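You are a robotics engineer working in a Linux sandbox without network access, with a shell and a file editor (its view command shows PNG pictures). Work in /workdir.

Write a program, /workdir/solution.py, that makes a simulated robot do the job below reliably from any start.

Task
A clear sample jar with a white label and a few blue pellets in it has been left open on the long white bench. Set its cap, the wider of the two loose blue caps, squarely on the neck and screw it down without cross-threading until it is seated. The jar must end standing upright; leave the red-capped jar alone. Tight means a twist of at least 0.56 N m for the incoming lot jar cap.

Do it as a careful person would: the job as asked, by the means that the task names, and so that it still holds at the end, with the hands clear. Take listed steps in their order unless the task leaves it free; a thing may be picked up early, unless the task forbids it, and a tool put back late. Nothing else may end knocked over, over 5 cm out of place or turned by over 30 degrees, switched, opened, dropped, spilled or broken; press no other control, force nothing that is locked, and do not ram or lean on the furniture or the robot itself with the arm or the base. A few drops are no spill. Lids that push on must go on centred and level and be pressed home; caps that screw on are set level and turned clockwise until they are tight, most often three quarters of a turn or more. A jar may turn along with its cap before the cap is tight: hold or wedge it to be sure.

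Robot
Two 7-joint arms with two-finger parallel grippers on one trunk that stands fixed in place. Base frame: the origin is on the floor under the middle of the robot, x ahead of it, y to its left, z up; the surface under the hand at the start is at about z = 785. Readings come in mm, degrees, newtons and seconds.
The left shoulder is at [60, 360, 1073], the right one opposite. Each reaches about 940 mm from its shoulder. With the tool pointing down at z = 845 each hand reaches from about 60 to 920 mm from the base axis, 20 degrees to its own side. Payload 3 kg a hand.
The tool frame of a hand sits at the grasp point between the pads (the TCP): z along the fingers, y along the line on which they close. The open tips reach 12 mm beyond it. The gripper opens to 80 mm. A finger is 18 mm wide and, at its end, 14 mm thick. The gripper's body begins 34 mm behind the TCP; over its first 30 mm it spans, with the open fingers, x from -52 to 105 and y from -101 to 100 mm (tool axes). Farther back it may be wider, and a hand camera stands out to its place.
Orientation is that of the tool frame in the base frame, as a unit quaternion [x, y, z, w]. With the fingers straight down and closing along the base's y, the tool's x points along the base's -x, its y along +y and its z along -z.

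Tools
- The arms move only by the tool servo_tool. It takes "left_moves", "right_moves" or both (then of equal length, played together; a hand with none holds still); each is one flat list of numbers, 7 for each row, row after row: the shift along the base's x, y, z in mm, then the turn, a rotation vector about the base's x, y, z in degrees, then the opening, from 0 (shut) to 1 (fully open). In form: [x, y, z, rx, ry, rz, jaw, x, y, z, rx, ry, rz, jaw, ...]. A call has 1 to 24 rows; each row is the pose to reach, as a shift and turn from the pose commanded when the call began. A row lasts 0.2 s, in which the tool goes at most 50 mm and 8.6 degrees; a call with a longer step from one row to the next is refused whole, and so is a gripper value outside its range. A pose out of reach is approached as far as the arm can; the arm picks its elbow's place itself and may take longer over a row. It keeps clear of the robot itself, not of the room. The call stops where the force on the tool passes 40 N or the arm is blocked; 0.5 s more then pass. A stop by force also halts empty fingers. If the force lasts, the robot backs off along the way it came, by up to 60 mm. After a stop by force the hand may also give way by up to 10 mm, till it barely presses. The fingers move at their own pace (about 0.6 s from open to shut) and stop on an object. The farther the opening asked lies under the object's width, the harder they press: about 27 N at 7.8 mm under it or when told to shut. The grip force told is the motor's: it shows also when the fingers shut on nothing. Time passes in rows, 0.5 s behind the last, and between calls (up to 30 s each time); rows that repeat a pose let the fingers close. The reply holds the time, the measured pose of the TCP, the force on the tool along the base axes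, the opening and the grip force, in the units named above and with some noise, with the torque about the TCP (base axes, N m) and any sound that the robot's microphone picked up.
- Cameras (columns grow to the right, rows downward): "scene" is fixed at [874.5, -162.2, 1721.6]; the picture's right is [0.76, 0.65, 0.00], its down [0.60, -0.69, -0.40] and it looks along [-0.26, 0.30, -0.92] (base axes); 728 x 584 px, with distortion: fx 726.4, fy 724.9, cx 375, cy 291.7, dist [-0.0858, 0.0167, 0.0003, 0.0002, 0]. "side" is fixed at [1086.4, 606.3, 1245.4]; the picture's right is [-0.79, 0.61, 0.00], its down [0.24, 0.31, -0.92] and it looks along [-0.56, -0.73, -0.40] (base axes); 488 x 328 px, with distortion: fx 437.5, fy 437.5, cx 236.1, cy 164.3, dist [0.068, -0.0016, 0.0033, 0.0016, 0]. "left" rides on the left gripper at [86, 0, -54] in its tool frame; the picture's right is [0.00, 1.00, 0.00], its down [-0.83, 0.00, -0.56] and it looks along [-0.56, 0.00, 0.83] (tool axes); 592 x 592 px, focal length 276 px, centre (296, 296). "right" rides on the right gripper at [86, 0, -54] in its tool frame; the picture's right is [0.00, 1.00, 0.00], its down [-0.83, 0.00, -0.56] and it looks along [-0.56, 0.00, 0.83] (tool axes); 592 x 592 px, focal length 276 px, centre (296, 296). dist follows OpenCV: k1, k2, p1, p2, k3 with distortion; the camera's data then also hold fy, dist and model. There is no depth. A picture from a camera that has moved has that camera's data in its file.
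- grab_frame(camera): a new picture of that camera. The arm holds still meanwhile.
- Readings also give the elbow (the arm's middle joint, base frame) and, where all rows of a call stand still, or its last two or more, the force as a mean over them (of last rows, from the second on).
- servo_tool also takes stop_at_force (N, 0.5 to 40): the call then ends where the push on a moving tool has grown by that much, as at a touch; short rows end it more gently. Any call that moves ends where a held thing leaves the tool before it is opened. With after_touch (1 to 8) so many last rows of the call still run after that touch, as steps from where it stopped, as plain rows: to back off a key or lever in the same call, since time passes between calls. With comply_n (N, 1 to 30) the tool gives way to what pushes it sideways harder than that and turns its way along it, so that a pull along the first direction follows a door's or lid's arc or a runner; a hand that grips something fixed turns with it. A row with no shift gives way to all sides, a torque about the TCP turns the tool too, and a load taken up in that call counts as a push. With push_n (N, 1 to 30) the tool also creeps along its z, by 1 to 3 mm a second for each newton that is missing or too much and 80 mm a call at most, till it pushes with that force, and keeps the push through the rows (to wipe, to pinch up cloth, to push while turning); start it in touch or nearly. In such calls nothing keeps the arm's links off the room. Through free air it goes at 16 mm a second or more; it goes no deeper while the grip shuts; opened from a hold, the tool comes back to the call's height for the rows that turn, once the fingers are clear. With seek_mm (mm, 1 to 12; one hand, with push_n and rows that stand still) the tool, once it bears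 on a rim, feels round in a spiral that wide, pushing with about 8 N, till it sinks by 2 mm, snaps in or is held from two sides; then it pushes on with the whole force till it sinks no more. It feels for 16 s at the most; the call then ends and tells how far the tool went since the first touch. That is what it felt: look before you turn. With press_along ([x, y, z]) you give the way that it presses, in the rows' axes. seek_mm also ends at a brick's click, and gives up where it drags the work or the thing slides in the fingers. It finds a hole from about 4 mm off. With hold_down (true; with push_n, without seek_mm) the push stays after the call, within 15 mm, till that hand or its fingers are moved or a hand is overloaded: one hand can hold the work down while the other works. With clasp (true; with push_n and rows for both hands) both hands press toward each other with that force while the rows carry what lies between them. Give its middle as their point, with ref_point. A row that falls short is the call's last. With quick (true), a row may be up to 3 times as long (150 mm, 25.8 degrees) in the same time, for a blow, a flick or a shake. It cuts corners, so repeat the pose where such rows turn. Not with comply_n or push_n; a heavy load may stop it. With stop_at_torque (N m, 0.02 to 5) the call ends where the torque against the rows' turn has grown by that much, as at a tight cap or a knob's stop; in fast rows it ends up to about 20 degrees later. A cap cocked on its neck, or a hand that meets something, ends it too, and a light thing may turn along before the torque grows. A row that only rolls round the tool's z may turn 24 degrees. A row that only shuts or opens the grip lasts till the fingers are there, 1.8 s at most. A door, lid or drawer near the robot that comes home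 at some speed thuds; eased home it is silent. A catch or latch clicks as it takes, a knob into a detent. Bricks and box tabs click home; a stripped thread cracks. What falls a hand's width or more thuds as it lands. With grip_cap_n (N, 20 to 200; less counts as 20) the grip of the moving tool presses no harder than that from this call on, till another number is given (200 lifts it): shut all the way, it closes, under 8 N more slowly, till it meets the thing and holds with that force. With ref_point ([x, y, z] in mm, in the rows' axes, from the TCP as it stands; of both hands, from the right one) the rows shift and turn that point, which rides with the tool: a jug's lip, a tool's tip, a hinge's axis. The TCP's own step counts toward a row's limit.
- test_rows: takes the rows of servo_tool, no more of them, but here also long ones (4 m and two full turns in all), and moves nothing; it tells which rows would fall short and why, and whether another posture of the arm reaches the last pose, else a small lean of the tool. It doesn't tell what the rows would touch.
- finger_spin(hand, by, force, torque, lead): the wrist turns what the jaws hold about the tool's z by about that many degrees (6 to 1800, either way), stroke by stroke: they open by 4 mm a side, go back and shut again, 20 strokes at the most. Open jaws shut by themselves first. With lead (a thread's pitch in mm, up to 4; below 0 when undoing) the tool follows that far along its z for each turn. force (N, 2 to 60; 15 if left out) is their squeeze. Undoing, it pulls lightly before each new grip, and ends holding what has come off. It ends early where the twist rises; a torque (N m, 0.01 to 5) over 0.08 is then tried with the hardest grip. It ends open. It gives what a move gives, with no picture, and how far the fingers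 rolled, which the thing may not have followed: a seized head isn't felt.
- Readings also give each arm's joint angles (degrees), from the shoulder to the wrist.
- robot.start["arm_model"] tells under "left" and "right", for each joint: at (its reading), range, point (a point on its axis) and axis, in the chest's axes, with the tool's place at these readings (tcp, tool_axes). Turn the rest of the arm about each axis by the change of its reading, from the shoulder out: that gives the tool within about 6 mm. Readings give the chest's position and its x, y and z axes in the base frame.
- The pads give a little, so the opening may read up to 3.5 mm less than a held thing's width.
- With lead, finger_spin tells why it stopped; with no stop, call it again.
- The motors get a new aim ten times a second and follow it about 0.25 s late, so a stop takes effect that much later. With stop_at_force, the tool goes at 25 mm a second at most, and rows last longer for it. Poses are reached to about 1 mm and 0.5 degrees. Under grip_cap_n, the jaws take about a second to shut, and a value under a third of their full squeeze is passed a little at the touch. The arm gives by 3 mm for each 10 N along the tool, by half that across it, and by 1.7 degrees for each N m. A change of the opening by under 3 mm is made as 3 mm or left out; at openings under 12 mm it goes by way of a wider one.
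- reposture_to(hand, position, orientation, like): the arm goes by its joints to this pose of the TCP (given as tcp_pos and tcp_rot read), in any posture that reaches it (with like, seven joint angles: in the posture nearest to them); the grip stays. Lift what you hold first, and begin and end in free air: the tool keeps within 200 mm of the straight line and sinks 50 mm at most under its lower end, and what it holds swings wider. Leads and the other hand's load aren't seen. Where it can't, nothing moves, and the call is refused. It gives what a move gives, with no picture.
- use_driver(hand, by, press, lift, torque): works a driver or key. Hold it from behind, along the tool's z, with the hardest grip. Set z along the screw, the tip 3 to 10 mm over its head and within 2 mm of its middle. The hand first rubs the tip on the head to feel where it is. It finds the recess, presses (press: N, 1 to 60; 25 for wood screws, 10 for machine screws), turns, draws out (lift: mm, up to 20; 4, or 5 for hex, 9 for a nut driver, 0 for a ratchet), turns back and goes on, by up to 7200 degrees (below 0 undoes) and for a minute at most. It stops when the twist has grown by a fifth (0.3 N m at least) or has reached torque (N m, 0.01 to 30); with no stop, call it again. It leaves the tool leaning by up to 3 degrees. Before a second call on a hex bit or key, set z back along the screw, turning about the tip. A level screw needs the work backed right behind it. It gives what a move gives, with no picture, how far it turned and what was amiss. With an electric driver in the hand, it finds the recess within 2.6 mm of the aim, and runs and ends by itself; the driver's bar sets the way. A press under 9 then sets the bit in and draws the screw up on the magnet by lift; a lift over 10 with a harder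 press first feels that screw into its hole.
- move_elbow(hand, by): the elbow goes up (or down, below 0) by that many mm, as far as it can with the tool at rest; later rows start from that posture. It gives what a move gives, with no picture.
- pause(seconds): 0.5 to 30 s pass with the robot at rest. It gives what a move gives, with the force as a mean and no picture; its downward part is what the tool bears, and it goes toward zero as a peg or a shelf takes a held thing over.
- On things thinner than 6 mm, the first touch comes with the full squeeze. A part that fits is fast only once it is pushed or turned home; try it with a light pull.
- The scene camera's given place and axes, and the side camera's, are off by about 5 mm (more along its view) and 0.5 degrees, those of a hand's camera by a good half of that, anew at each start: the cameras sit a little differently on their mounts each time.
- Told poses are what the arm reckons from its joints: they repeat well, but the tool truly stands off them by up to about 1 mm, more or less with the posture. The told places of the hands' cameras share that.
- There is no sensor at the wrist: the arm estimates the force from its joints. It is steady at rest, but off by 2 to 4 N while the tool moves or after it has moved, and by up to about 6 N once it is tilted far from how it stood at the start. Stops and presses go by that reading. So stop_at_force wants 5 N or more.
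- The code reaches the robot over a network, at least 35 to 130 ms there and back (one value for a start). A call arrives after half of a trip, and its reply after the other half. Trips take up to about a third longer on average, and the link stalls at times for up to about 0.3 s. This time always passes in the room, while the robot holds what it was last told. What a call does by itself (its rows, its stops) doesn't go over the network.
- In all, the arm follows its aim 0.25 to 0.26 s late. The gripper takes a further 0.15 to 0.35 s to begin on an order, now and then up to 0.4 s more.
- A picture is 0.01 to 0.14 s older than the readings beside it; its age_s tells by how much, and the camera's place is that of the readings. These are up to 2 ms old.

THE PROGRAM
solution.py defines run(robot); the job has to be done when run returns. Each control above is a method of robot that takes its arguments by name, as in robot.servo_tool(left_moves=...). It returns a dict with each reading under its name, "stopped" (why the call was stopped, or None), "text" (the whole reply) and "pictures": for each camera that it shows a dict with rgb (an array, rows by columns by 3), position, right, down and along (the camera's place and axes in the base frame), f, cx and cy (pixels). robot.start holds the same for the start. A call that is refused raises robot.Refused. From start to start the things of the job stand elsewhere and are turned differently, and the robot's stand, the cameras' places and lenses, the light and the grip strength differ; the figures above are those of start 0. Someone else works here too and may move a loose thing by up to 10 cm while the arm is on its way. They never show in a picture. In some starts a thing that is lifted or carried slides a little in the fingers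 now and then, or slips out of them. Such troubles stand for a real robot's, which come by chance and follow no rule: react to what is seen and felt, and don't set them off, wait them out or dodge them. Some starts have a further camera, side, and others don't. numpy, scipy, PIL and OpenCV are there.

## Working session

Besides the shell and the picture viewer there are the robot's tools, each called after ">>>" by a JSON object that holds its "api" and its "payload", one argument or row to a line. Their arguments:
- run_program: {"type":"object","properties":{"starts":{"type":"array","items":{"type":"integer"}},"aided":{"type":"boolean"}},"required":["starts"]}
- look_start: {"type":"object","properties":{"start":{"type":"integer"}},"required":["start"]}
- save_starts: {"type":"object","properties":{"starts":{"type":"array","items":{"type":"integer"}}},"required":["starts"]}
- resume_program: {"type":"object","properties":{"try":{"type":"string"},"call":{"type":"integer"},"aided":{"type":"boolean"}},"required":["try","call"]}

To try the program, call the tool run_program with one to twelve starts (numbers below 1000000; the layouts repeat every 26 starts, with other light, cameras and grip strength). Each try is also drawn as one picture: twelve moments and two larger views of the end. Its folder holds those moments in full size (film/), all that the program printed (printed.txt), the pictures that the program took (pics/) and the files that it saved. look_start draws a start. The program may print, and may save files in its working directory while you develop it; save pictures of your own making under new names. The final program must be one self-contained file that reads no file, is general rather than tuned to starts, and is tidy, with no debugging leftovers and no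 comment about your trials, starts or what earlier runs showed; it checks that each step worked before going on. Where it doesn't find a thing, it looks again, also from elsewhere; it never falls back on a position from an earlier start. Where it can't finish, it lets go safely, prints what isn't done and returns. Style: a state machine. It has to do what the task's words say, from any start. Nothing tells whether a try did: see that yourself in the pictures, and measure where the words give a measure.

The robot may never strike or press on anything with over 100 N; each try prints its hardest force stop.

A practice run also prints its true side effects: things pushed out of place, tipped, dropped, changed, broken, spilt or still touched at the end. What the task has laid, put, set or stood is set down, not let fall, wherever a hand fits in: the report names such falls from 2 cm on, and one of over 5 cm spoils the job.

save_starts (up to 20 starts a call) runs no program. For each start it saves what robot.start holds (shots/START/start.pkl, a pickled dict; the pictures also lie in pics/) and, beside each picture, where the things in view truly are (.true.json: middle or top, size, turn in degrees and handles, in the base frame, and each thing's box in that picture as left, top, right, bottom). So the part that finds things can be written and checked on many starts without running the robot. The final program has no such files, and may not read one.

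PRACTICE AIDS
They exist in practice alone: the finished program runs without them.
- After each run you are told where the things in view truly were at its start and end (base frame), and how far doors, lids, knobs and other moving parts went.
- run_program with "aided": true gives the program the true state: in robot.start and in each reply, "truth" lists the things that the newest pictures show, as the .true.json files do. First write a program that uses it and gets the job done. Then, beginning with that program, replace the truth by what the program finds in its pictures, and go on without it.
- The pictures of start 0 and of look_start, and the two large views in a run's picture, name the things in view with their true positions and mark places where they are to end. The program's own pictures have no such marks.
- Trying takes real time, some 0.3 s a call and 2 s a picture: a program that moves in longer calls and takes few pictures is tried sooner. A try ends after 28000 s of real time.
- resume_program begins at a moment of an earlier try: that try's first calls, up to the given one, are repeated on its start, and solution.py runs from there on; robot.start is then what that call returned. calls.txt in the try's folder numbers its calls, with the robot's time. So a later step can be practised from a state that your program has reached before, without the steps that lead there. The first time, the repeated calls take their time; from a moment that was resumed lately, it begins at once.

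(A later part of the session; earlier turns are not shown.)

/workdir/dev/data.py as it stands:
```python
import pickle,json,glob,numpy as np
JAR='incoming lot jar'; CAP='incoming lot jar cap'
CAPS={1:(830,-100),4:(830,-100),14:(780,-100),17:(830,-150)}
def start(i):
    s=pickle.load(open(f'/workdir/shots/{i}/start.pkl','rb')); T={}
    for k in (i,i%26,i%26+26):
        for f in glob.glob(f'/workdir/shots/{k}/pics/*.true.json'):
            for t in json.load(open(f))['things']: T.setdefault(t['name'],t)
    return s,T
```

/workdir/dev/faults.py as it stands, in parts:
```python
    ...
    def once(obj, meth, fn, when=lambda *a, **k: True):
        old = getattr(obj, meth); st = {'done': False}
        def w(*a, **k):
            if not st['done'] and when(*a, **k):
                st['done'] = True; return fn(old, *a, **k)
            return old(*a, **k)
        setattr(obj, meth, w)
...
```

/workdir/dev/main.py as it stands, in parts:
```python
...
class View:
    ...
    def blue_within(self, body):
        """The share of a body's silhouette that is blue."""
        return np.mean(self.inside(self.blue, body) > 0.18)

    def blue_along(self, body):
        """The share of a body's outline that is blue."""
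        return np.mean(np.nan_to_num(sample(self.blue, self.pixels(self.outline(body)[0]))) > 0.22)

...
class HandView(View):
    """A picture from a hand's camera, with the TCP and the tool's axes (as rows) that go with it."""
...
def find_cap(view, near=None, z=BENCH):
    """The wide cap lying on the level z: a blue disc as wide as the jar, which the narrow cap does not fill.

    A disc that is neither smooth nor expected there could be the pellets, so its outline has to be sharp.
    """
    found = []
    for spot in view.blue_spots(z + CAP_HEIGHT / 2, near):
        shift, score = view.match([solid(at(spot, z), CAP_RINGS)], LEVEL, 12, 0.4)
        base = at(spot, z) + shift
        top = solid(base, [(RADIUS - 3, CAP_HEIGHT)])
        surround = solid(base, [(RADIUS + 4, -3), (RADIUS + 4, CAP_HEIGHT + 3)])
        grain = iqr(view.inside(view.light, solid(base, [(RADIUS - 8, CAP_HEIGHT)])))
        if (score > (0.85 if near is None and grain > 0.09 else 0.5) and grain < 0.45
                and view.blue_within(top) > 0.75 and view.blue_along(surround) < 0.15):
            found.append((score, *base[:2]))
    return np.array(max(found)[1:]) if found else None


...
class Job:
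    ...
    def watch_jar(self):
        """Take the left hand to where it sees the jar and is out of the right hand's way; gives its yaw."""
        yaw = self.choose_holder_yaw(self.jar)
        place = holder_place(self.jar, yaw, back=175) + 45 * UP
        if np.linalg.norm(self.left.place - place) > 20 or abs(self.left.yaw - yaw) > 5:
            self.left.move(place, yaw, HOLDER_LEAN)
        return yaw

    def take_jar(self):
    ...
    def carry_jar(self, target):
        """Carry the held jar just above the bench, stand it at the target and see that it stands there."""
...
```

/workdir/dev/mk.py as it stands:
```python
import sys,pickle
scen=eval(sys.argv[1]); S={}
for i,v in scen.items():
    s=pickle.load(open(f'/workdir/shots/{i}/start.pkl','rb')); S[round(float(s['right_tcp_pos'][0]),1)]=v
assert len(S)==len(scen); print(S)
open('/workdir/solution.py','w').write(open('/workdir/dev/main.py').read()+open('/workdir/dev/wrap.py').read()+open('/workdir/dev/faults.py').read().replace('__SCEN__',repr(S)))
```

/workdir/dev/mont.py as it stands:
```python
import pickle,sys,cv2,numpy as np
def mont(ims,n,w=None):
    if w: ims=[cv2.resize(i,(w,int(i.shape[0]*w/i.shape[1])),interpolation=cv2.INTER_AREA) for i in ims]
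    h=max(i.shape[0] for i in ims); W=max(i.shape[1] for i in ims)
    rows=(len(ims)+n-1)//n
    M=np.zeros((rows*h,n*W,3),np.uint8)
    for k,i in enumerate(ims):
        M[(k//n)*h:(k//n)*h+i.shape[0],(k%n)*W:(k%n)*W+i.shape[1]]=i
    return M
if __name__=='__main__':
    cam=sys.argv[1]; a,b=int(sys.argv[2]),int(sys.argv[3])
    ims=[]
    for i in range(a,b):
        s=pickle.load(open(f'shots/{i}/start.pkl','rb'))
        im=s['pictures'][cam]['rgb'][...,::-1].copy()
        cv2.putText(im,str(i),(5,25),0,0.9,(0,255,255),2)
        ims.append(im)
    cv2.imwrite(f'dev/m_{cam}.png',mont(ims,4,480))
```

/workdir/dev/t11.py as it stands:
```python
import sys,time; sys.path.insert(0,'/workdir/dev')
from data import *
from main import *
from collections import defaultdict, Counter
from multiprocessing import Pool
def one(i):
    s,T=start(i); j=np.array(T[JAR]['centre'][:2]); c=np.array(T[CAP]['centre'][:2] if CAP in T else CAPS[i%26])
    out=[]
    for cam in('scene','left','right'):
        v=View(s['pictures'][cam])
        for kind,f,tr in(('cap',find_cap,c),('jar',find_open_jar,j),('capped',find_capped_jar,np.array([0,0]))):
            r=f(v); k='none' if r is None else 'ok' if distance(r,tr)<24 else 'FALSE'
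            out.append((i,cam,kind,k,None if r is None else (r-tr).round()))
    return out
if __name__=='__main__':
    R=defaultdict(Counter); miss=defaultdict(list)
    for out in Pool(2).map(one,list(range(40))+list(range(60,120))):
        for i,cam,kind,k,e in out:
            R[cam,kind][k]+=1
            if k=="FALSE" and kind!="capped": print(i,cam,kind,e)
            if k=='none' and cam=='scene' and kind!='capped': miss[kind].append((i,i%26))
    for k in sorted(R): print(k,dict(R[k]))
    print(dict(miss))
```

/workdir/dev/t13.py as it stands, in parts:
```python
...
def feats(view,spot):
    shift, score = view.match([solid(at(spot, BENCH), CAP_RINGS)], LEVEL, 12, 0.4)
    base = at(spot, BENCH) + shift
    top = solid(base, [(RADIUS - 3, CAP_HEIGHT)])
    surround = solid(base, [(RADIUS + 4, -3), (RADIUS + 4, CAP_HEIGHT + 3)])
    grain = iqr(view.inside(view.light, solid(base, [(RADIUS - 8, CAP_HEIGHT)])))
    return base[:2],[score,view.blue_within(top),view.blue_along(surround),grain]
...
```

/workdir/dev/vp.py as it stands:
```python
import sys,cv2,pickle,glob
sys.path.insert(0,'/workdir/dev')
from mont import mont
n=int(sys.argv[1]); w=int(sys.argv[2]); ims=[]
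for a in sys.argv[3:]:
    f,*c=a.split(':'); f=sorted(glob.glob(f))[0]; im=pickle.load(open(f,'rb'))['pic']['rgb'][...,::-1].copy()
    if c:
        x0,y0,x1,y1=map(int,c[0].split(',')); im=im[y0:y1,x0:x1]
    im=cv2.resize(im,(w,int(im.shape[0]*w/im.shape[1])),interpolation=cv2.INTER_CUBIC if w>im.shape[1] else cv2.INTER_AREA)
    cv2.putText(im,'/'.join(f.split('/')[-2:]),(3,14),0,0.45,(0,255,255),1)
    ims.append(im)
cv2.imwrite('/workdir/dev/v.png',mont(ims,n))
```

View /workdir/dev/v.png

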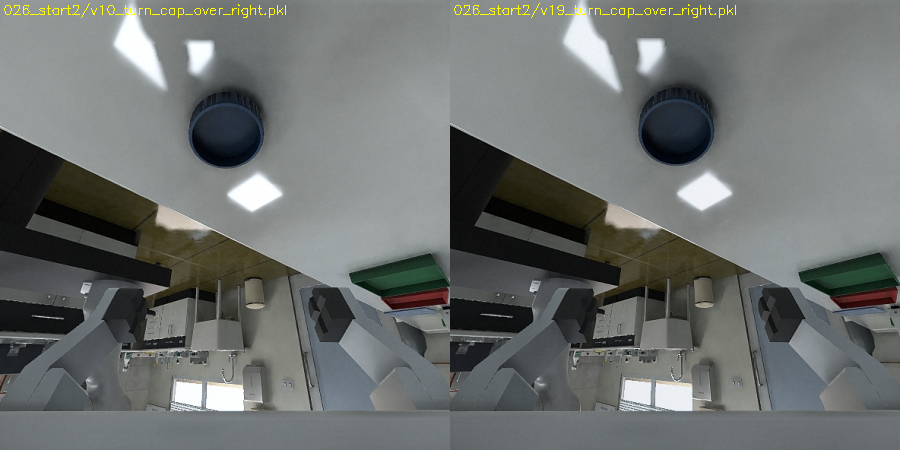

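```bash
cd /workdir; python - <<'EOF'
p='dev/main.py'; s=open(p).read()
def rep(a,b,n=1):
    global s
    assert s.count(a)==n,(a,s.count(a)); s=s.replace(a,b)
rep('''        if (score > (0.85 if near is None and grain > 0.09 else 0.5) and grain < 0.45
                and view.blue_within(top) > 0.75 and view.blue_along(surround) < 0.15):
''','''        least_score = 0.85 if near is None and grain > 0.09 else 0.5
        if score > least_score and view.blue_within(top) > 0.75 and view.blue_along(surround) < 0.15:
''')
open(p,'w').write(s)
EOF
cat dev/main.py dev/wrap.py > solution.py; python dev/t11.py | grep -v capped
```

```text
26 left jar [ 69. 376.]
('left', 'cap') {'ok': 99, 'none': 1}
('left', 'jar') {'none': 42, 'ok': 57, 'FALSE': 1}
('right', 'cap') {'ok': 100}
('right', 'jar') {'ok': 50, 'none': 50}
('scene', 'cap') {'ok': 100}
('scene', 'jar') {'ok': 100}
{}
```

>>> {"api": "resume_program", "payload": {
  "try": "025_start2",
  "call": 87,
  "aided": true
}}

```text
start 2: the program ran to its end; ended at 251 s after 121 calls; force stops 0; side effects: none; picture: runs/027_start2/film.png
truly, at the start (base frame, mm): incoming lot jar middle [785.0, 131.0, 827.0], turned -176.0 degrees; incoming lot jar cap middle [780.0, -100.0, 792.0], turned -90.0 degrees; retain jar cap middle [895.0, -435.0, 856.0], turned -90.0 degrees; gloss meter button middle [980.0, -120.0, 859.0], slid to -0.0 (shut 0.0, open 4.0)
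truly, at the end (base frame, mm): incoming lot jar middle [720.0, 2.0, 827.0], turned 178.0 degrees; incoming lot jar cap middle [720.0, 2.0, 866.0], turned -87.0 degrees; retain jar cap middle [895.0, -435.0, 856.0], turned -90.0 degrees; gauge top drawer middle [807.0, -30.0, 666.0], slid to 0.0 (shut 0.0, open 410.0); retain jar middle [895.0, -435.0, 822.0], turned -90.0 degrees; test block middle [1025.0, 200.0, 791.0], turned 60.0 degrees; test block middle [1025.0, 140.0, 791.0], turned 78.0 degrees; test block middle [1025.0, 80.0, 791.0], turned 96.0 degrees; moulded cap middle [930.0, -500.0, 794.0], turned -90.0 degrees; gloss meter button middle [980.0, -120.0, 859.0], slid to -0.0 (shut 0.0, open 4.0); colour meter power switch middle [1005.0, -233.0, 829.0], turned to -0.0 degrees (shut 0.0, open 24.0); colour meter start button middle [1006.0, -376.0, 830.0], slid to -0.0 (shut 0.0, open 4.0); gloss meter middle [980.0, -120.0, 820.0], turned -90.0 degrees; sample cup middle [1070.0, -10.0, 821.0], turned -90.0 degrees
truly, parts that move: gloss meter button slides from 0 (shut) to 4 (open) mm: -0 at the start, -0 to -0 on the way, -0 at the end; colour meter power switch turns from 0 (shut) to 24 (open) degrees: -0 at the start, -0 to -0 on the way, -0 at the end; colour meter start button slides from 0 (shut) to 4 (open) mm: -0 at the start, -0 to -0 on the way, -0 at the end; colour meter calibrate button slides from 0 (shut) to 4 (open) mm: -0 at the start, -0 to -0 on the way, -0 at the end; gauge top drawer slides from 0 (shut) to 410 (open) mm: 0 at the start, 0 to 0 on the way, 0 at the end
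Done: the cap is tight and the jar stands upright in its place.
```

```bash
cd /workdir; sed -n '/== turn_cap_over/,$p' runs/027_start2/log.txt | head -32 | cut -c1-140; grep -c turn_cap_over runs/027_start2/log.txt;  grep -n "== \|!!" runs/025_start3/log.txt | sed -n 6,10p | tr '\n' ' '; awk '$2>66 && $2<80' runs/025_start3/calls.txt | tr '\n' ';'; sed -n '/== clear_neck/,$p' runs/025_start3/log.txt | head -8 | cut -c1-100
```

```text
== turn_cap_over
    t126.1 r n3 [ 718.9 -199.3  924.8] F [-1.6  1.7  0.4] gap 79.6 0.0 [] 
    t131.0 r n21 [ 718.5 -198.8  925. ] F [-1.6  2.7 -0.4] gap 79.6 0.0 [] 
    t131.7 r n1 [ 720.3 -199.6  925.2] F [-2.5  0.9  0.7] gap 79.6 0.1 [] 
  pic10 right JAR - CAP -
   > find_cap [ 719.6 -200.2]
  pic11 left JAR - CAP -
   > find_open_jar [719.8   1.4]
    t133.6 r n3 [ 718.9 -200.4  839.5] F [-1.7  1.7 -1.7] gap 79.6 0.0 [] 
  pic12 right JAR - CAP -
   > find_cap [ 718.7 -200.5]
    t136.0 r n1 [ 718.4 -200.4  800.4] F [-2.5  0.7  0.9] gap 79.6 0.1 ['stop_at_force'] 
    t136.7 r n1 [ 718.6 -200.8  800.6] F [-1.9  1.4  0.5] gap 79.6 0.0 [] 
    t138.6 r n2 [ 718.6 -200.7  800.5] F [-1.7  1.3  0.4] gap 54.5 39.1 [] 
    t139.5 r n2 [ 718.1 -200.4  825.2] F [-2.   2.  -0.1] gap 54.5 39.2 [] 
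    t142.4 r n11 [ 718.9 -200.7  825. ] F [0.  1.5 0.7] gap 54.5 39.0 [] 
    t144.4 r n7 [ 718.6 -200.3  813.5] F [0.1 2.8 4.3] gap 54.5 39.7 ['stop_at_force'] 
    t145.5 r n1 [ 718.4 -200.3  813.1] F [0.  2.8 2.2] gap 79.6 0.1 [] 
    t148.3 r n11 [ 718.8 -201.2  813.9] F [-2.9  0.6  0.2] gap 79.6 0.0 [] 
    t150.1 r n2 [ 718.9 -200.2  813.1] F [-2.7  1.7 -0.5] gap 54.1 39.0 [] 
    t151.0 r n1 [ 718.7 -200.4  825. ] F [-0.9  1.2 -1.1] gap 54.1 39.5 [] 
    t153.4 r n9 [ 718.9 -200.9  825.2] F [-1.2  1.9  0.9] gap 54.1 38.6 [] 
    t156.3 r n12 [ 718.4 -200.9  801.4] F [-0.9  2.2  1.6] gap 54.1 39.0 ['stop_at_force'] 
    t157.5 r n1 [ 718.5 -200.9  801.3] F [-0.7  2.3  1.7] gap 80.0 0.0 [] 
    t159.2 r n6 [ 718.2 -200.4  945.5] F [-0.3  1.7  0.5] gap 80.0 0.0 [] 
    t164.0 r n21 [ 624.6 -296.2  992.5] F [-2.2  2.9  0.5] gap 80.0 0.2 [] 
    t164.9 r n2 [ 620.3 -299.8  995.3] F [-0.9  2.3  0.4] gap 80.0 0.0 [] 
== survey
  pic13 scene JAR [720   1 827] y-176 t0 CAP [ 716 -202  792] y-174 t0
   > find_open_jar [714.1  -0.1]
   > find_cap [ 709.5 -202.2]
  pic14 left JAR [720   1 827] y-176 t0 CAP [ 716 -202  792] y-174 t0
1
65:== pick_cap 83:== recover 87:== clear_neck 93:== survey 125:!! Setback('the cap is nowhere to be seen') 59 68.0 s servo_tool;60 70.0 s servo_tool;61 71.3 s servo_tool;62 72.5 s servo_tool;63 73.5 s servo_tool;64 76.5 s servo_tool;65 78.6 s servo_tool;66 78.7 s grab_frame;67 79.7 s servo_tool;== clear_neck
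    t78.6 r n8 [719.2  -0.1 944.3] F [-0.6 -1.4  1. ] gap 79.7 0.1 [] 
  pic17 right JAR [720   1 827] y-50 t0 CAP [ 710 -166  792] y76 t180
   > find_cap None
    t79.7 r n1 [719.2  -0.3 944.3] F [-0.8 -1.2  0.9] gap 79.7 0.1 [] 
    t81.9 r n8 [ 620.3 -299.   995.7] F [-0.3  0.3  0.1] gap 79.7 0.0 [] 
== survey
  pic18 scene JAR [720   1 827] y-50 t0 CAP [ 710 -166  792] y76 t180
```

```bash
cd /workdir; cat >> dev/faults.py <<'EOF'
    if name == 'move_jar':
        def f(old):
            saved = job.jar; job.take_jar(); job.carry_jar(saved + arg[1:]); job.jar = saved; job.watch_jar()
            return old()
        once(job, arg[0], f)
EOF
python dev/mk.py "{3:('drop_cap',0,-36),11:('drop_cap',0,-10),12:('drop_cap',0,-26),13:('drop_cap',0,-58),1:('cap_at',915,-130,200,-38),4:('drop_cap',3,-4),14:('move_jar','set_cap',60,40),15:('move_jar','centre_jar',50,-60)}"
```

```text
{580.7: ('drop_cap', 0, -36), 586.8: ('drop_cap', 0, -10), 566.7: ('drop_cap', 0, -26), 624.5: ('drop_cap', 0, -58), 564.4: ('cap_at', 915, -130, 200, -38), 502.2: ('drop_cap', 3, -4), 484.7: ('move_jar', 'set_cap', 60, 40), 498.9: ('move_jar', 'centre_jar', 50, -60)}
```

>>> {"api": "run_program", "payload": {
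  "starts": [3,11,12,13,1,4,14,15],
  "aided": true
}}

```text
start 3: the program ran to its end; ended at 362 s after 287 calls; force stops 0; side effects: lot jar/cap tipped; picture: runs/028_start3/film.png
truly, at the start (base frame, mm): incoming lot jar middle [747.0, 135.0, 827.0], turned -47.0 degrees; incoming lot jar cap middle [730.0, -100.0, 792.0], turned -90.0 degrees; retain jar cap middle [845.0, -435.0, 856.0], turned -90.0 degrees
truly, at the end (base frame, mm): incoming lot jar middle [721.0, 3.0, 827.0], turned -50.0 degrees; incoming lot jar cap middle [720.0, -199.0, 792.0], turned 87.0 degrees; retain jar cap middle [845.0, -435.0, 856.0], turned -90.0 degrees; retain jar middle [845.0, -435.0, 822.0], turned -90.0 degrees; test block middle [975.0, 140.0, 791.0], turned 78.0 degrees; test block middle [975.0, 200.0, 791.0], turned 60.0 degrees; test block middle [975.0, 80.0, 791.0], turned 96.0 degrees; colour meter power switch middle [955.0, -233.0, 829.0], turned to -0.0 degrees (shut 0.0, open 24.0); colour meter start button middle [956.0, -376.0, 830.0], slid to -0.0 (shut 0.0, open 4.0); gloss meter button middle [930.0, -120.0, 859.0], slid to -0.0 (shut 0.0, open 4.0); moulded cap middle [880.0, -500.0, 794.0], turned -90.0 degrees; gloss meter middle [930.0, -120.0, 820.0], turned -90.0 degrees; sample cup middle [1020.0, -10.0, 821.0], turned -90.0 degrees; colour meter calibrate button middle [1000.0, -405.0, 899.0], slid to -0.0 (shut 0.0, open 4.0); test plaque middle [1060.0, 180.0, 787.0], turned -75.0 degrees; test plaque middle [1060.0, 100.0, 787.0], turned -75.0 degrees
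truly, parts that move: hardness tester knob slides from 0 (shut) to 28 (open) mm: -0 at the start, -0 to -0 on the way, -0 at the end; thickness gauge power switch turns from 0 (shut) to 24 (open) degrees: -0 at the start, -0 to -0 on the way, -0 at the end; gauge top drawer slides from 0 (shut) to 410 (open) mm: 0 at the start, 0 to 0 on the way, 0 at the end; specimen drawer slides from 0 (shut) to 410 (open) mm: 0 at the start, 0 to 0 on the way, 0 at the end; gloss meter button slides from 0 (shut) to 4 (open) mm: -0 at the start, -0 to -0 on the way, -0 at the end; colour meter power switch turns from 0 (shut) to 24 (open) degrees: -0 at the start, -0 to -0 on the way, -0 at the end; colour meter start button slides from 0 (shut) to 4 (open) mm: -0 at the start, -0 to -0 on the way, -0 at the end; colour meter calibrate button slides from 0 (shut) to 4 (open) mm: -0 at the start, -0 to -0 on the way, -0 at the end
SCENARIO drop_cap [0, -36]
SET_CAP: injected drop
TURN_CAP_OVER: the right hand shut to 0 mm, which is neither jar nor cap
TURN_CAP_OVER: the cap is not where it was
TURN_CAP_OVER: the cap is not where it was
TURN_CAP_OVER: the cap is not where it was
TURN_CAP_OVER: the cap is not where it was
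Not done: the cap is not on the jar.

start 11: the program ran to its end; ended at 238 s after 182 calls; force stops 0; side effects: none; picture: runs/028_start11/film.png
truly, at the start (base frame, mm): incoming lot jar middle [722.0, 7.0, 827.0], turned 35.0 degrees; incoming lot jar cap middle [730.0, -100.0, 792.0], turned -90.0 degrees; retain jar cap middle [845.0, -435.0, 856.0], turned -90.0 degrees; retain jar middle [845.0, -435.0, 822.0], turned -90.0 degrees; gloss meter button middle [930.0, -120.0, 859.0], slid to -0.0 (shut 0.0, open 4.0); colour meter power switch middle [955.0, -233.0, 829.0], turned to -0.0 degrees (shut 0.0, open 24.0)
truly, at the end (base frame, mm): incoming lot jar middle [725.0, 8.0, 827.0], turned 30.0 degrees; incoming lot jar cap middle [725.0, 8.0, 866.0], turned -92.0 degrees; retain jar cap middle [845.0, -435.0, 856.0], turned -90.0 degrees; retain jar middle [845.0, -435.0, 822.0], turned -90.0 degrees; test block middle [975.0, 200.0, 791.0], turned 60.0 degrees; test block middle [975.0, 140.0, 791.0], turned 78.0 degrees; test block middle [975.0, 80.0, 791.0], turned 96.0 degrees; gauge top drawer middle [757.0, -30.0, 666.0], slid to 0.0 (shut 0.0, open 410.0); colour meter power switch middle [955.0, -233.0, 829.0], turned to -0.0 degrees (shut 0.0, open 24.0); colour meter start button middle [956.0, -376.0, 830.0], slid to -0.0 (shut 0.0, open 4.0); gloss meter button middle [930.0, -120.0, 859.0], slid to -0.0 (shut 0.0, open 4.0); moulded cap middle [880.0, -500.0, 794.0], turned -90.0 degrees; gloss meter middle [930.0, -120.0, 820.0], turned -90.0 degrees; sample cup middle [1020.0, -10.0, 821.0], turned -90.0 degrees; colour meter calibrate button middle [1000.0, -405.0, 899.0], slid to -0.0 (shut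 0.0, open 4.0); test plaque middle [1060.0, 180.0, 787.0], turned -75.0 degrees
truly, parts that move: gloss meter button slides from 0 (shut) to 4 (open) mm: -0 at the start, -0 to -0 on the way, -0 at the end; colour meter power switch turns from 0 (shut) to 24 (open) degrees: -0 at the start, -0 to -0 on the way, -0 at the end; gauge top drawer slides from 0 (shut) to 410 (open) mm: 0 at the start, 0 to 0 on the way, 0 at the end; hardness tester power switch turns from 0 (shut) to 24 (open) degrees: -0 at the start, -0 to -0 on the way, -0 at the end; hardness tester knob slides from 0 (shut) to 28 (open) mm: -0 at the start, -0 to -0 on the way, -0 at the end; colour meter start button slides from 0 (shut) to 4 (open) mm: -0 at the start, -0 to -0 on the way, -0 at the end; colour meter calibrate button slides from 0 (shut) to 4 (open) mm: -0 at the start, -0 to -0 on the way, -0 at the end; gauge third drawer slides from 0 (shut) to 410 (open) mm: 0 at the start, 0 to 0 on the way, 0 at the end
SCENARIO drop_cap [0, -10]
SET_CAP: injected drop
Done: the cap is tight and the jar stands upright in its place.

start 12: the program ran to its end; ended at 193 s after 152 calls; force stops 0; side effects: none; picture: runs/028_start12/film.png
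truly, at the start (base frame, mm): incoming lot jar middle [876.0, 61.0, 827.0], turned -30.0 degrees; incoming lot jar cap middle [780.0, -150.0, 792.0], turned -90.0 degrees
truly, at the end (base frame, mm): incoming lot jar middle [878.0, 58.0, 827.0], turned -43.0 degrees; incoming lot jar cap middle [878.0, 58.0, 866.0], turned 38.0 degrees; test block middle [1025.0, 150.0, 791.0], turned 60.0 degrees; hardness tester power switch middle [1080.0, 259.0, 974.0], turned to -0.0 degrees (shut 0.0, open 24.0); test block middle [1025.0, 90.0, 791.0], turned 78.0 degrees; test bar middle [950.0, 456.0, 831.0], turned -90.0 degrees; test block middle [1025.0, 30.0, 791.0], turned 96.0 degrees; hardness tester knob middle [1100.0, 320.0, 966.0], slid to -0.0 (shut 0.0, open 28.0); test bar middle [950.0, 490.0, 831.0], turned -90.0 degrees; plain bar rack middle [950.0, 490.0, 800.0], turned -90.0 degrees; retain jar cap middle [895.0, -485.0, 856.0], turned -90.0 degrees; test plaque middle [1110.0, 130.0, 787.0], turned -75.0 degrees; test bar middle [950.0, 524.0, 831.0], turned -90.0 degrees; hardness tester middle [1133.0, 305.0, 935.0], turned -90.0 degrees; retain jar middle [895.0, -485.0, 822.0], turned -90.0 degrees; test plaque middle [1110.0, 50.0, 787.0], turned -75.0 degrees
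truly, parts that move: hardness tester power switch turns from 0 (shut) to 24 (open) degrees: -0 at the start, -0 to -0 on the way, -0 at the end; hardness tester knob slides from 0 (shut) to 28 (open) mm: -0 at the start, -0 to -0 on the way, -0 at the end; gauge top drawer slides from 0 (shut) to 410 (open) mm: 0 at the start, 0 to 0 on the way, 0 at the end; gloss meter button slides from 0 (shut) to 4 (open) mm: -0 at the start, -0 to -0 on the way, -0 at the end; colour meter power switch turns from 0 (shut) to 24 (open) degrees: -0 at the start, -0 to -0 on the way, -0 at the end; gauge third drawer slides from 0 (shut) to 410 (open) mm: 0 at the start, 0 to 0 on the way, 0 at the end; colour meter start button slides from 0 (shut) to 4 (open) mm: -0 at the start, -0 to -0 on the way, -0 at the end
SCENARIO drop_cap [0, -26]
SET_CAP: injected drop
Done: the cap is tight and the jar stands upright in its place.

start 13: the program ran to its end; ended at 240 s after 194 calls; force stops 0; side effects: none; picture: runs/028_start13/film.png
truly, at the start (base frame, mm): incoming lot jar middle [772.0, 127.0, 827.0], turned 123.0 degrees; incoming lot jar cap middle [780.0, -50.0, 792.0], turned -90.0 degrees; retain jar cap middle [895.0, -385.0, 856.0], turned -90.0 degrees; retain jar middle [895.0, -385.0, 822.0], turned -90.0 degrees
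truly, at the end (base frame, mm): incoming lot jar middle [773.0, 126.0, 827.0], turned 118.0 degrees; incoming lot jar cap middle [773.0, 126.0, 866.0], turned 5.0 degrees; retain jar cap middle [895.0, -385.0, 856.0], turned -90.0 degrees; test block middle [1025.0, 250.0, 791.0], turned 60.0 degrees; retain jar middle [895.0, -385.0, 822.0], turned -90.0 degrees; test block middle [1025.0, 190.0, 791.0], turned 78.0 degrees; test block middle [1025.0, 130.0, 791.0], turned 96.0 degrees; gauge top drawer middle [807.0, 20.0, 666.0], slid to 0.0 (shut 0.0, open 410.0); moulded cap middle [930.0, -450.0, 794.0], turned -90.0 degrees; test plaque middle [1110.0, 230.0, 787.0], turned -75.0 degrees; colour meter start button middle [1006.0, -326.0, 830.0], slid to -0.0 (shut 0.0, open 4.0); hardness tester middle [1133.0, 405.0, 935.0], turned -90.0 degrees; test plaque middle [1110.0, 150.0, 787.0], turned -75.0 degrees; colour meter power switch middle [1005.0, -183.0, 829.0], turned to -0.0 degrees (shut 0.0, open 24.0); sample cup middle [1070.0, 40.0, 821.0], turned -90.0 degrees; colour meter calibrate button middle [1050.0, -355.0, 899.0], slid to -0.0 (shut 0.0, open 4.0)
truly, parts that move: hardness tester power switch turns from 0 (shut) to 24 (open) degrees: -0 at the start, -0 to -0 on the way, -0 at the end; gauge top drawer slides from 0 (shut) to 410 (open) mm: 0 at the start, 0 to 0 on the way, 0 at the end; hardness tester knob slides from 0 (shut) to 28 (open) mm: -0 at the start, -0 to -0 on the way, -0 at the end; gloss meter button slides from 0 (shut) to 4 (open) mm: -0 at the start, -0 to -0 on the way, -0 at the end; colour meter power switch turns from 0 (shut) to 24 (open) degrees: -0 at the start, -0 to -0 on the way, -0 at the end; colour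 meter start button slides from 0 (shut) to 4 (open) mm: -0 at the start, -0 to -0 on the way, -0 at the end; colour meter calibrate button slides from 0 (shut) to 4 (open) mm: -0 at the start, -0 to -0 on the way, -0 at the end; tag printer power switch turns from 0 (shut) to 24 (open) degrees: -0 at the start, -0 to -0 on the way, -0 at the end
SCENARIO drop_cap [0, -58]
SET_CAP: injected drop
Done: the cap is tight and the jar stands upright in its place.

start 1: the program ran to its end; ended at 108 s after 266 calls; force stops 0; side effects: lot jar was pushed out of place; picture: runs/028_start1/film.png
truly, at the start (base frame, mm): incoming lot jar middle [902.0, 94.0, 827.0], turned -41.0 degrees
truly, at the end (base frame, mm): incoming lot jar middle [720.0, 0.0, 827.0], turned -56.0 degrees; retain jar cap middle [945.0, -435.0, 856.0], turned -90.0 degrees; gauge top drawer middle [857.0, -30.0, 666.0], slid to 0.0 (shut 0.0, open 410.0); retain jar middle [945.0, -435.0, 822.0], turned -90.0 degrees; incoming lot jar cap middle [931.0, -121.0, 792.0], turned 60.0 degrees; test block middle [1075.0, 200.0, 791.0], turned 60.0 degrees; test block middle [1075.0, 140.0, 791.0], turned 78.0 degrees; test block middle [1075.0, 80.0, 791.0], turned 96.0 degrees
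truly, parts that move: hardness tester knob slides from 0 (shut) to 28 (open) mm: -0 at the start, -0 to -0 on the way, -0 at the end; gauge top drawer slides from 0 (shut) to 410 (open) mm: 0 at the start, 0 to 0 on the way, 0 at the end; gloss meter button slides from 0 (shut) to 4 (open) mm: -0 at the start, -0 to -0 on the way, -0 at the end; colour meter power switch turns from 0 (shut) to 24 (open) degrees: -0 at the start, -0 to -0 on the way, -0 at the end; colour meter start button slides from 0 (shut) to 4 (open) mm: -0 at the start, -0 to -0 on the way, -0 at the end; colour meter calibrate button slides from 0 (shut) to 4 (open) mm: -0 at the start, -0 to -0 on the way, -0 at the end
SCENARIO cap_at [915, -130, 200, -38]
MAKE_ROOM: scrambled
PARK_CAP: the cap is out of reach
PARK_CAP: the cap is out of reach
PARK_CAP: the cap is out of reach
PARK_CAP: the cap is out of reach
PARK_CAP: the cap is out of reach
PARK_CAP: the cap is out of reach
PARK_CAP: the cap is out of reach
PARK_CAP: the cap is out of reach
PARK_CAP: the cap is out of reach
PARK_CAP: the cap is out of reach
Not done: the cap is not on the jar.

start 4: the program ran to its end; ended at 110 s after 90 calls; force stops 11, the hardest at 59 N; side effects: lot jar was pushed out of place; lot jar is still touched; lot jar/cap is still touched; picture: runs/028_start4/film.png
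truly, at the start (base frame, mm): incoming lot jar middle [824.0, 27.0, 827.0], turned 55.0 degrees
truly, at the end (base frame, mm): incoming lot jar middle [725.0, -191.0, 835.0], turned 50.0 degrees; incoming lot jar cap middle [744.0, -180.0, 874.0], turned -94.0 degrees; gloss meter button middle [1030.0, -120.0, 859.0], slid to -0.0 (shut 0.0, open 4.0); gloss meter middle [1030.0, -120.0, 820.0], turned -90.0 degrees; colour meter power switch middle [1055.0, -233.0, 829.0], turned to -0.0 degrees (shut 0.0, open 24.0); retain jar cap middle [945.0, -435.0, 856.0], turned -90.0 degrees; retain jar middle [945.0, -435.0, 822.0], turned -90.0 degrees; colour meter start button middle [1056.0, -376.0, 830.0], slid to -0.0 (shut 0.0, open 4.0); white reference tile middle [1130.0, -120.0, 789.0], turned -90.0 degrees; moulded cap middle [980.0, -500.0, 794.0], turned -90.0 degrees; sample cup middle [1120.0, -10.0, 821.0], turned -90.0 degrees; colour meter calibrate button middle [1100.0, -405.0, 899.0], slid to -0.0 (shut 0.0, open 4.0); test block middle [1075.0, 140.0, 791.0], turned 78.0 degrees; test block middle [1075.0, 200.0, 791.0], turned 60.0 degrees; test block middle [1075.0, 80.0, 791.0], turned 96.0 degrees; colour meter middle [1160.0, -320.0, 843.0], turned -90.0 degrees
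truly, parts that move: gauge top drawer slides from 0 (shut) to 410 (open) mm: 0 at the start, 0 to 0 on the way, 0 at the end; gloss meter button slides from 0 (shut) to 4 (open) mm: -0 at the start, -0 to -0 on the way, -0 at the end; hardness tester knob slides from 0 (shut) to 28 (open) mm: -0 at the start, -0 to -0 on the way, -0 at the end; colour meter power switch turns from 0 (shut) to 24 (open) degrees: -0 at the start, -0 to -0 on the way, -0 at the end; colour meter start button slides from 0 (shut) to 4 (open) mm: -0 at the start, -0 to -0 on the way, -0 at the end; colour meter calibrate button slides from 0 (shut) to 4 (open) mm: -0 at the start, -0 to -0 on the way, -0 at the end
SCENARIO drop_cap [3, -4]
SET_CAP: injected drop
CLEAR_NECK: stopped in row 6 (right hand): the force on the tool passed its limit at 40 N (the readings are from after the stop); the commanded pose is now the measured one
RECOVER: stopped in row 3 (right hand): the force on the tool passed its limit at 44 N (the readings are from after the stop); the commanded pose is now the measured one
RECOVER: stopped in row 3 (right hand): the force on the tool passed its limit at 46 N (the readings are from after the stop); the commanded pose is now the measured one
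RECOVER: stopped in row 3 (right hand): the force on the tool passed its limit at 55 N (the readings are from after the stop); the commanded pose is now the measured one
RECOVER: stopped in row 3 (right hand): the force on the tool passed its limit at 59 N (the readings are from after the stop); the commanded pose is now the measured one
RECOVER: stopped in row 3 (right hand): the force on the tool passed its limit at 58 N (the readings are from after the stop); the commanded pose is now the measured one
RECOVER: stopped in row 6 (right hand): the force on the tool passed its limit at 56 N (the readings are from after the stop); the commanded pose is now the measured one
RECOVER: stopped in row 3 (right hand): the force on the tool passed its limit at 45 N (the readings are from after the stop); the commanded pose is now the measured one
RECOVER: stopped in row 3 (right hand): the force on the tool passed its limit at 46 N (the readings are from after the stop); the commanded pose is now the measured one
RECOVER: stopped in row 3 (right hand): the force on the tool passed its limit at 45 N (the readings are from after the stop); the commanded pose is now the measured one
The hands could not be drawn clear: stopped in row 3 (right hand): the force on the tool passed its limit at 58 N (the readings are from after the stop); the commanded pose is now the measured one
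Not done: the cap is not on the jar.

start 14: the program ran to its end; ended at 228 s after 180 calls; force stops 0; side effects: none; picture: runs/028_start14/film.png
truly, at the start (base frame, mm): incoming lot jar middle [839.0, 161.0, 827.0], turned -108.0 degrees
truly, at the end (base frame, mm): incoming lot jar middle [838.0, 162.0, 827.0], turned -120.0 degrees; incoming lot jar cap middle [838.0, 162.0, 866.0], turned 3.0 degrees; test bar middle [950.0, 506.0, 831.0], turned -90.0 degrees; test bar middle [950.0, 540.0, 831.0], turned -90.0 degrees; hardness tester power switch middle [1080.0, 309.0, 974.0], turned to -0.0 degrees (shut 0.0, open 24.0); plain bar rack middle [950.0, 540.0, 800.0], turned -90.0 degrees; test block middle [1025.0, 200.0, 791.0], turned 60.0 degrees; hardness tester knob middle [1100.0, 370.0, 966.0], slid to -0.0 (shut 0.0, open 28.0); test block middle [1025.0, 140.0, 791.0], turned 78.0 degrees; retain jar cap middle [895.0, -435.0, 856.0], turned -90.0 degrees; hardness tester middle [1133.0, 355.0, 935.0], turned -90.0 degrees; retain jar middle [895.0, -435.0, 822.0], turned -90.0 degrees; test block middle [1025.0, 80.0, 791.0], turned 96.0 degrees; test plaque middle [1110.0, 180.0, 787.0], turned -75.0 degrees; notched bar middle [950.0, 679.0, 831.0], turned -90.0 degrees; test plaque middle [1110.0, 100.0, 787.0], turned -75.0 degrees
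truly, parts that move: hardness tester power switch turns from 0 (shut) to 24 (open) degrees: -0 at the start, -0 to -0 on the way, -0 at the end; hardness tester knob slides from 0 (shut) to 28 (open) mm: -0 at the start, -0 to -0 on the way, -0 at the end; thickness gauge power switch turns from 0 (shut) to 24 (open) degrees: -0 at the start, -0 to -0 on the way, -0 at the end; specimen drawer slides from 0 (shut) to 410 (open) mm: 0 at the start, 0 to 0 on the way, 0 at the end; gauge plunger slides from 0 (shut) to 40 (open) mm: 39.9 at the start, 39.9 to 39.9 on the way, 39.9 at the end; gloss meter button slides from 0 (shut) to 4 (open) mm: -0 at the start, -0 to -0 on the way, -0 at the end; gauge top drawer slides from 0 (shut) to 410 (open) mm: 0 at the start, 0 to 0 on the way, 0 at the end; colour meter power switch turns from 0 (shut) to 24 (open) degrees: -0 at the start, -0 to -0 on the way, -0 at the end
SCENARIO move_jar ['set_cap', 60, 40]
SET_CAP: the jar is not where it was
Done: the cap is tight and the jar stands upright in its place.

start 15: the program ran to its end; ended at 197 s after 169 calls; force stops 0; side effects: none; picture: runs/028_start15/film.png
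truly, at the start (base frame, mm): incoming lot jar middle [819.0, 32.0, 827.0], turned 77.0 degrees; incoming lot jar cap middle [780.0, -150.0, 792.0], turned -90.0 degrees
truly, at the end (base frame, mm): incoming lot jar middle [819.0, 32.0, 827.0], turned 74.0 degrees; incoming lot jar cap middle [819.0, 32.0, 866.0], turned -1.0 degrees; test block middle [1025.0, 150.0, 791.0], turned 60.0 degrees; test block middle [1025.0, 90.0, 791.0], turned 78.0 degrees; hardness tester power switch middle [1080.0, 259.0, 974.0], turned to -0.0 degrees (shut 0.0, open 24.0); test bar middle [950.0, 456.0, 831.0], turned -90.0 degrees; test block middle [1025.0, 30.0, 791.0], turned 96.0 degrees; hardness tester knob middle [1100.0, 320.0, 966.0], slid to -0.0 (shut 0.0, open 28.0); test bar middle [950.0, 490.0, 831.0], turned -90.0 degrees; retain jar cap middle [895.0, -485.0, 856.0], turned -90.0 degrees; plain bar rack middle [950.0, 490.0, 800.0], turned -90.0 degrees; test plaque middle [1110.0, 130.0, 787.0], turned -75.0 degrees; retain jar middle [895.0, -485.0, 822.0], turned -90.0 degrees; test bar middle [950.0, 524.0, 831.0], turned -90.0 degrees; hardness tester middle [1133.0, 305.0, 935.0], turned -90.0 degrees; gauge top drawer middle [807.0, -80.0, 666.0], slid to 0.0 (shut 0.0, open 410.0)
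truly, parts that move: hardness tester power switch turns from 0 (shut) to 24 (open) degrees: -0 at the start, -0 to -0 on the way, -0 at the end; hardness tester knob slides from 0 (shut) to 28 (open) mm: -0 at the start, -0 to -0 on the way, -0 at the end; gauge top drawer slides from 0 (shut) to 410 (open) mm: 0 at the start, 0 to 0 on the way, 0 at the end; gloss meter button slides from 0 (shut) to 4 (open) mm: -0 at the start, -0 to -0 on the way, -0 at the end; colour meter power switch turns from 0 (shut) to 24 (open) degrees: -0 at the start, -0 to -0 on the way, -0 at the end; gauge third drawer slides from 0 (shut) to 410 (open) mm: 0 at the start, 0 to 0 on the way, 0 at the end; colour meter start button slides from 0 (shut) to 4 (open) mm: -0 at the start, -0 to -0 on the way, -0 at the end; colour meter calibrate button slides from 0 (shut) to 4 (open) mm: -0 at the start, -0 to -0 on the way, -0 at the end
SCENARIO move_jar ['centre_jar', 50, -60]
CENTRE_JAR: the jar is not where it was
Done: the cap is tight and the jar stands upright in its place.
```

```bash
cd /workdir; echo "--4"; sed -n '/== set_cap/,$p' runs/028_start4/log.txt | head -28 | cut -c1-130; echo "--3"; sed -n '/== turn_cap_over/,$p' runs/028_start3/log.txt | head -24 | cut -c1-130;  grep -A14 '== turn_cap_over' runs/028_start3/log.txt | sed -n '17,30p' | cut -c1-130; for s in 11 12 13; do echo -n "$s: "; grep "^== \|^!!" runs/028_start$s/log.txt | sed 's/== //' | tr '\n' ' '; echo; done
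```

```text
--4
--3
== turn_cap_over
    t126.0 r n3 [ 720.2 -200.7  924.2] F [ 0.3 -0.7 -0.7] gap 79.7 0.0 [] 
    t130.8 r n21 [ 720.1 -200.2  925.3] F [0.1 0.  0.3] gap 79.7 0.1 [] 
    t131.6 r n1 [ 720.  -199.9  924.8] F [ 0.1 -0.8 -0.1] gap 79.7 0.1 [] 
  pic30 right JAR - CAP -
   > find_cap [ 721.4 -199.2]
  pic31 left JAR - CAP -
   > find_open_jar [720.3   8.7]
    t133.3 r n3 [ 721.4 -198.3  841.1] F [ 0.3 -0.5  0.4] gap 79.7 0.0 [] 
  pic32 right JAR - CAP -
   > find_cap [ 720.1 -200.5]
    t135.9 r n1 [ 720.  -201.5  799.9] F [ 1.3 -1.4  0.3] gap 79.7 0.1 ['stop_at_force'] 
    t136.7 r n1 [ 720.  -201.5  800. ] F [ 1.3 -1.4  0.3] gap 79.7 0.0 [] 
    t138.5 r n2 [ 719.7 -200.6  799.7] F [ 0.8 -1.3 -0.4] gap 55.1 37.5 [] 
    t139.5 r n2 [ 720.5 -200.5  824.5] F [ 0.4 -1.  -1.1] gap 54.5 35.0 [] 
    t142.4 r n11 [ 720.7 -200.4  824.8] F [-0.8 -1.6  1.6] gap 54.3 35.5 [] 
    t144.3 r n6 [ 720.4 -200.3  814.7] F [-0.7 -1.   2.6] gap 54.3 34.7 ['stop_at_force'] stopped in row 6 (right hand): the arm w
    t145.4 r n1 [ 720.3 -200.2  814.7] F [-0.7 -0.9  2.6] gap 79.9 0.1 []  TEXT stops so far: 1
    t148.2 r n11 [ 720.3 -200.5  815.6] F [ 0.5 -0.8 -0.4] gap 79.9 0.0 []  TEXT stops so far: 1
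    t150.2 r n2 [ 720.1 -200.6  815.1] F [ 0.1 -0.8  0. ] gap 0.0 27.1 []  TEXT stops so far: 1
!! Setback('the right hand shut to 0 mm, which is neither jar nor cap')
== recover
    t151.8 r n1 [ 720.1 -200.6  815.1] F [ 0.1 -0.7 -0.1] gap 79.7 0.1 []  TEXT stops so far: 1
    t153.5 r n6 [ 720.1 -200.2  944.3] F [ 0.4 -0.8 -1.2] gap 79.7 0.0 []  TEXT stops so far: 1
== turn_cap_over
    t207.6 r n3 [ 720.2 -199.3  925.5] F [ 0.5 -1.7  0.4] gap 79.7 0.2 []  TEXT stops so far: 1
    t212.6 r n21 [ 720.3 -198.7  924.9] F [ 0.2 -1.   0.1] gap 79.7 0.0 []  TEXT stops so far: 1
    t213.5 r n1 [ 720.2 -198.6  924.8] F [0.7 0.1 0.3] gap 79.7 0.0 []  TEXT stops so far: 1
  pic46 right JAR [720   9 827] y-50 t0 CAP [ 720 -199  792] y87 t180
   > find_cap [ 721.1 -198. ]
  pic47 left JAR [720   9 827] y-50 t0 CAP [ 720 -199  792] y87 t180
   > find_open_jar [719.8  12.6]
    t215.4 r n3 [ 720.5 -197.7  840.2] F [ 0.1 -0.2  0.8] gap 79.7 0.0 []  TEXT stops so far: 1
  pic48 right JAR [720   9 827] y-50 t0 CAP [ 720 -199  792] y87 t180
   > find_cap None
!! Setback('the cap is not where it was')
== recover
    t216.5 r n1 [ 720.6 -198.2  840.2] F [ 0.4 -0.5  0.5] gap 79.7 0.0 []  TEXT stops so far: 1
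11: survey make_room park_cap fetch_jar centre_jar pick_cap recover clear_neck survey make_room park_cap fetch_jar centre_jar pick_cap turn_cap_over survey make_room park_cap fetch_jar centre_jar pick_cap set_cap run_down tighten return_jar inspect 
12: survey make_room park_cap fetch_jar centre_jar pick_cap recover clear_neck survey make_room park_cap fetch_jar centre_jar pick_cap set_cap run_down tighten return_jar inspect 
13: survey make_room park_cap fetch_jar centre_jar pick_cap recover clear_neck survey make_room park_cap fetch_jar centre_jar pick_cap set_cap run_down tighten return_jar inspect 
```

```bash
cd /workdir; sed -n '/== recover/,$p' runs/028_start4/log.txt | head -22 | cut -c1-130; python - <<'EOF'
import sys,glob,pickle; sys.path.insert(0,'dev')
from t13 import *
np.set_printoptions(precision=2,suppress=True)
for f in sorted(glob.glob('runs/028_start3/v*turn_cap_over_right.pkl'))[1:5]:
    d=pickle.load(open(f,'rb')); v=HandView(d['pic']); p,x=feats(v,d['cap']); print(f[-30:],p,np.array(x))
EOF
python dev/vp.py 3 440 'runs/028_start3/v48_*' 'runs/028_start3/v32_*' 'runs/028_start4/v*clear_neck*'
```

```text
== recover
    t79.2 r n1 [723.2  -2.9 899. ] F [ 1.8 -0.8 -0.4] gap 79.6 0.1 [] 
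    t80.4 r n2 [723.1  -2.8 945.1] F [-0.1  1.7  0.9] gap 79.6 0.0 [] 
    t83.4 r n12 [ 620.  -300.3  995.7] F [ 0.3 -0.9 -0.2] gap 79.6 0.0 [] 
== clear_neck
    t85.6 r n8 [721.   -0.8 944.8] F [-0.5 -0.2  0.4] gap 79.6 0.1 [] 
  pic17 right JAR [720   0 827] y55 t0 CAP [726  -5 873] y-92 t25
   > find_cap [726.2  -3.4]
    t87.0 r n2 [725.9  -2.3 899.5] F [ 0.2 -0.5  1.5] gap 79.6 0.0 [] 
    t88.5 r n1 [725.8  -3.2 878.3] F [ 1.4 -0.4  1.7] gap 79.6 0.0 ['stop_at_force'] 
    t90.4 r n2 [726.3  -3.1 879.6] F [ 1.2 -1.3  2.2] gap 55.1 36.6 [] 
    t91.9 r n4 [726.5  -3.8 923.8] F [ 0.2 -0.4 -1.9] gap 55.1 36.7 [] 
    t94.1 r n8 [ 719.6 -198.4  924.8] F [ 0.8 -0.9 -0.5] gap 55.1 36.5 [] 
    t95.8 r n6 [ 724.3 -198.2  876. ] F [-0.2  0.1  3.1] gap 55.1 37.1 [] stopped in row 6 (right hand): the force on the tool pas
!! Setback('stopped in row 6 (right hand): the force on the tool passed its limit at 40 N (the readings are from after the stop); 
== recover
    t96.9 r n3 [ 729.3 -196.1  875.5] F [-0.6 -1.6  4. ] gap 55.1 36.7 [] stopped in row 3 (right hand): the force on the tool pas
!! Setback('stopped in row 3 (right hand): the force on the tool passed its limit at 44 N (the readings are from after the stop); 
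== recover
    t98.0 r n3 [ 734.5 -194.9  877.2] F [ 1.1 -1.1  7.6] gap 55.3 36.8 [] stopped in row 3 (right hand): the force on the tool pas
!! Setback('stopped in row 3 (right hand): the force on the tool passed its limit at 46 N (the readings are from after the stop); 
== recover
t3/v32_turn_cap_over_right.pkl [ 721.2 -203.8] [0.79 0.76 0.   0.55]
t3/v46_turn_cap_over_right.pkl [ 722.8 -199.6] [0.71 1.   0.   0.46]
t3/v48_turn_cap_over_right.pkl [ 721.1  -202.38] [0.75 0.73 0.   0.54]
t3/v56_turn_cap_over_right.pkl [ 723.19 -199.33] [0.72 0.99 0.   0.45]
```

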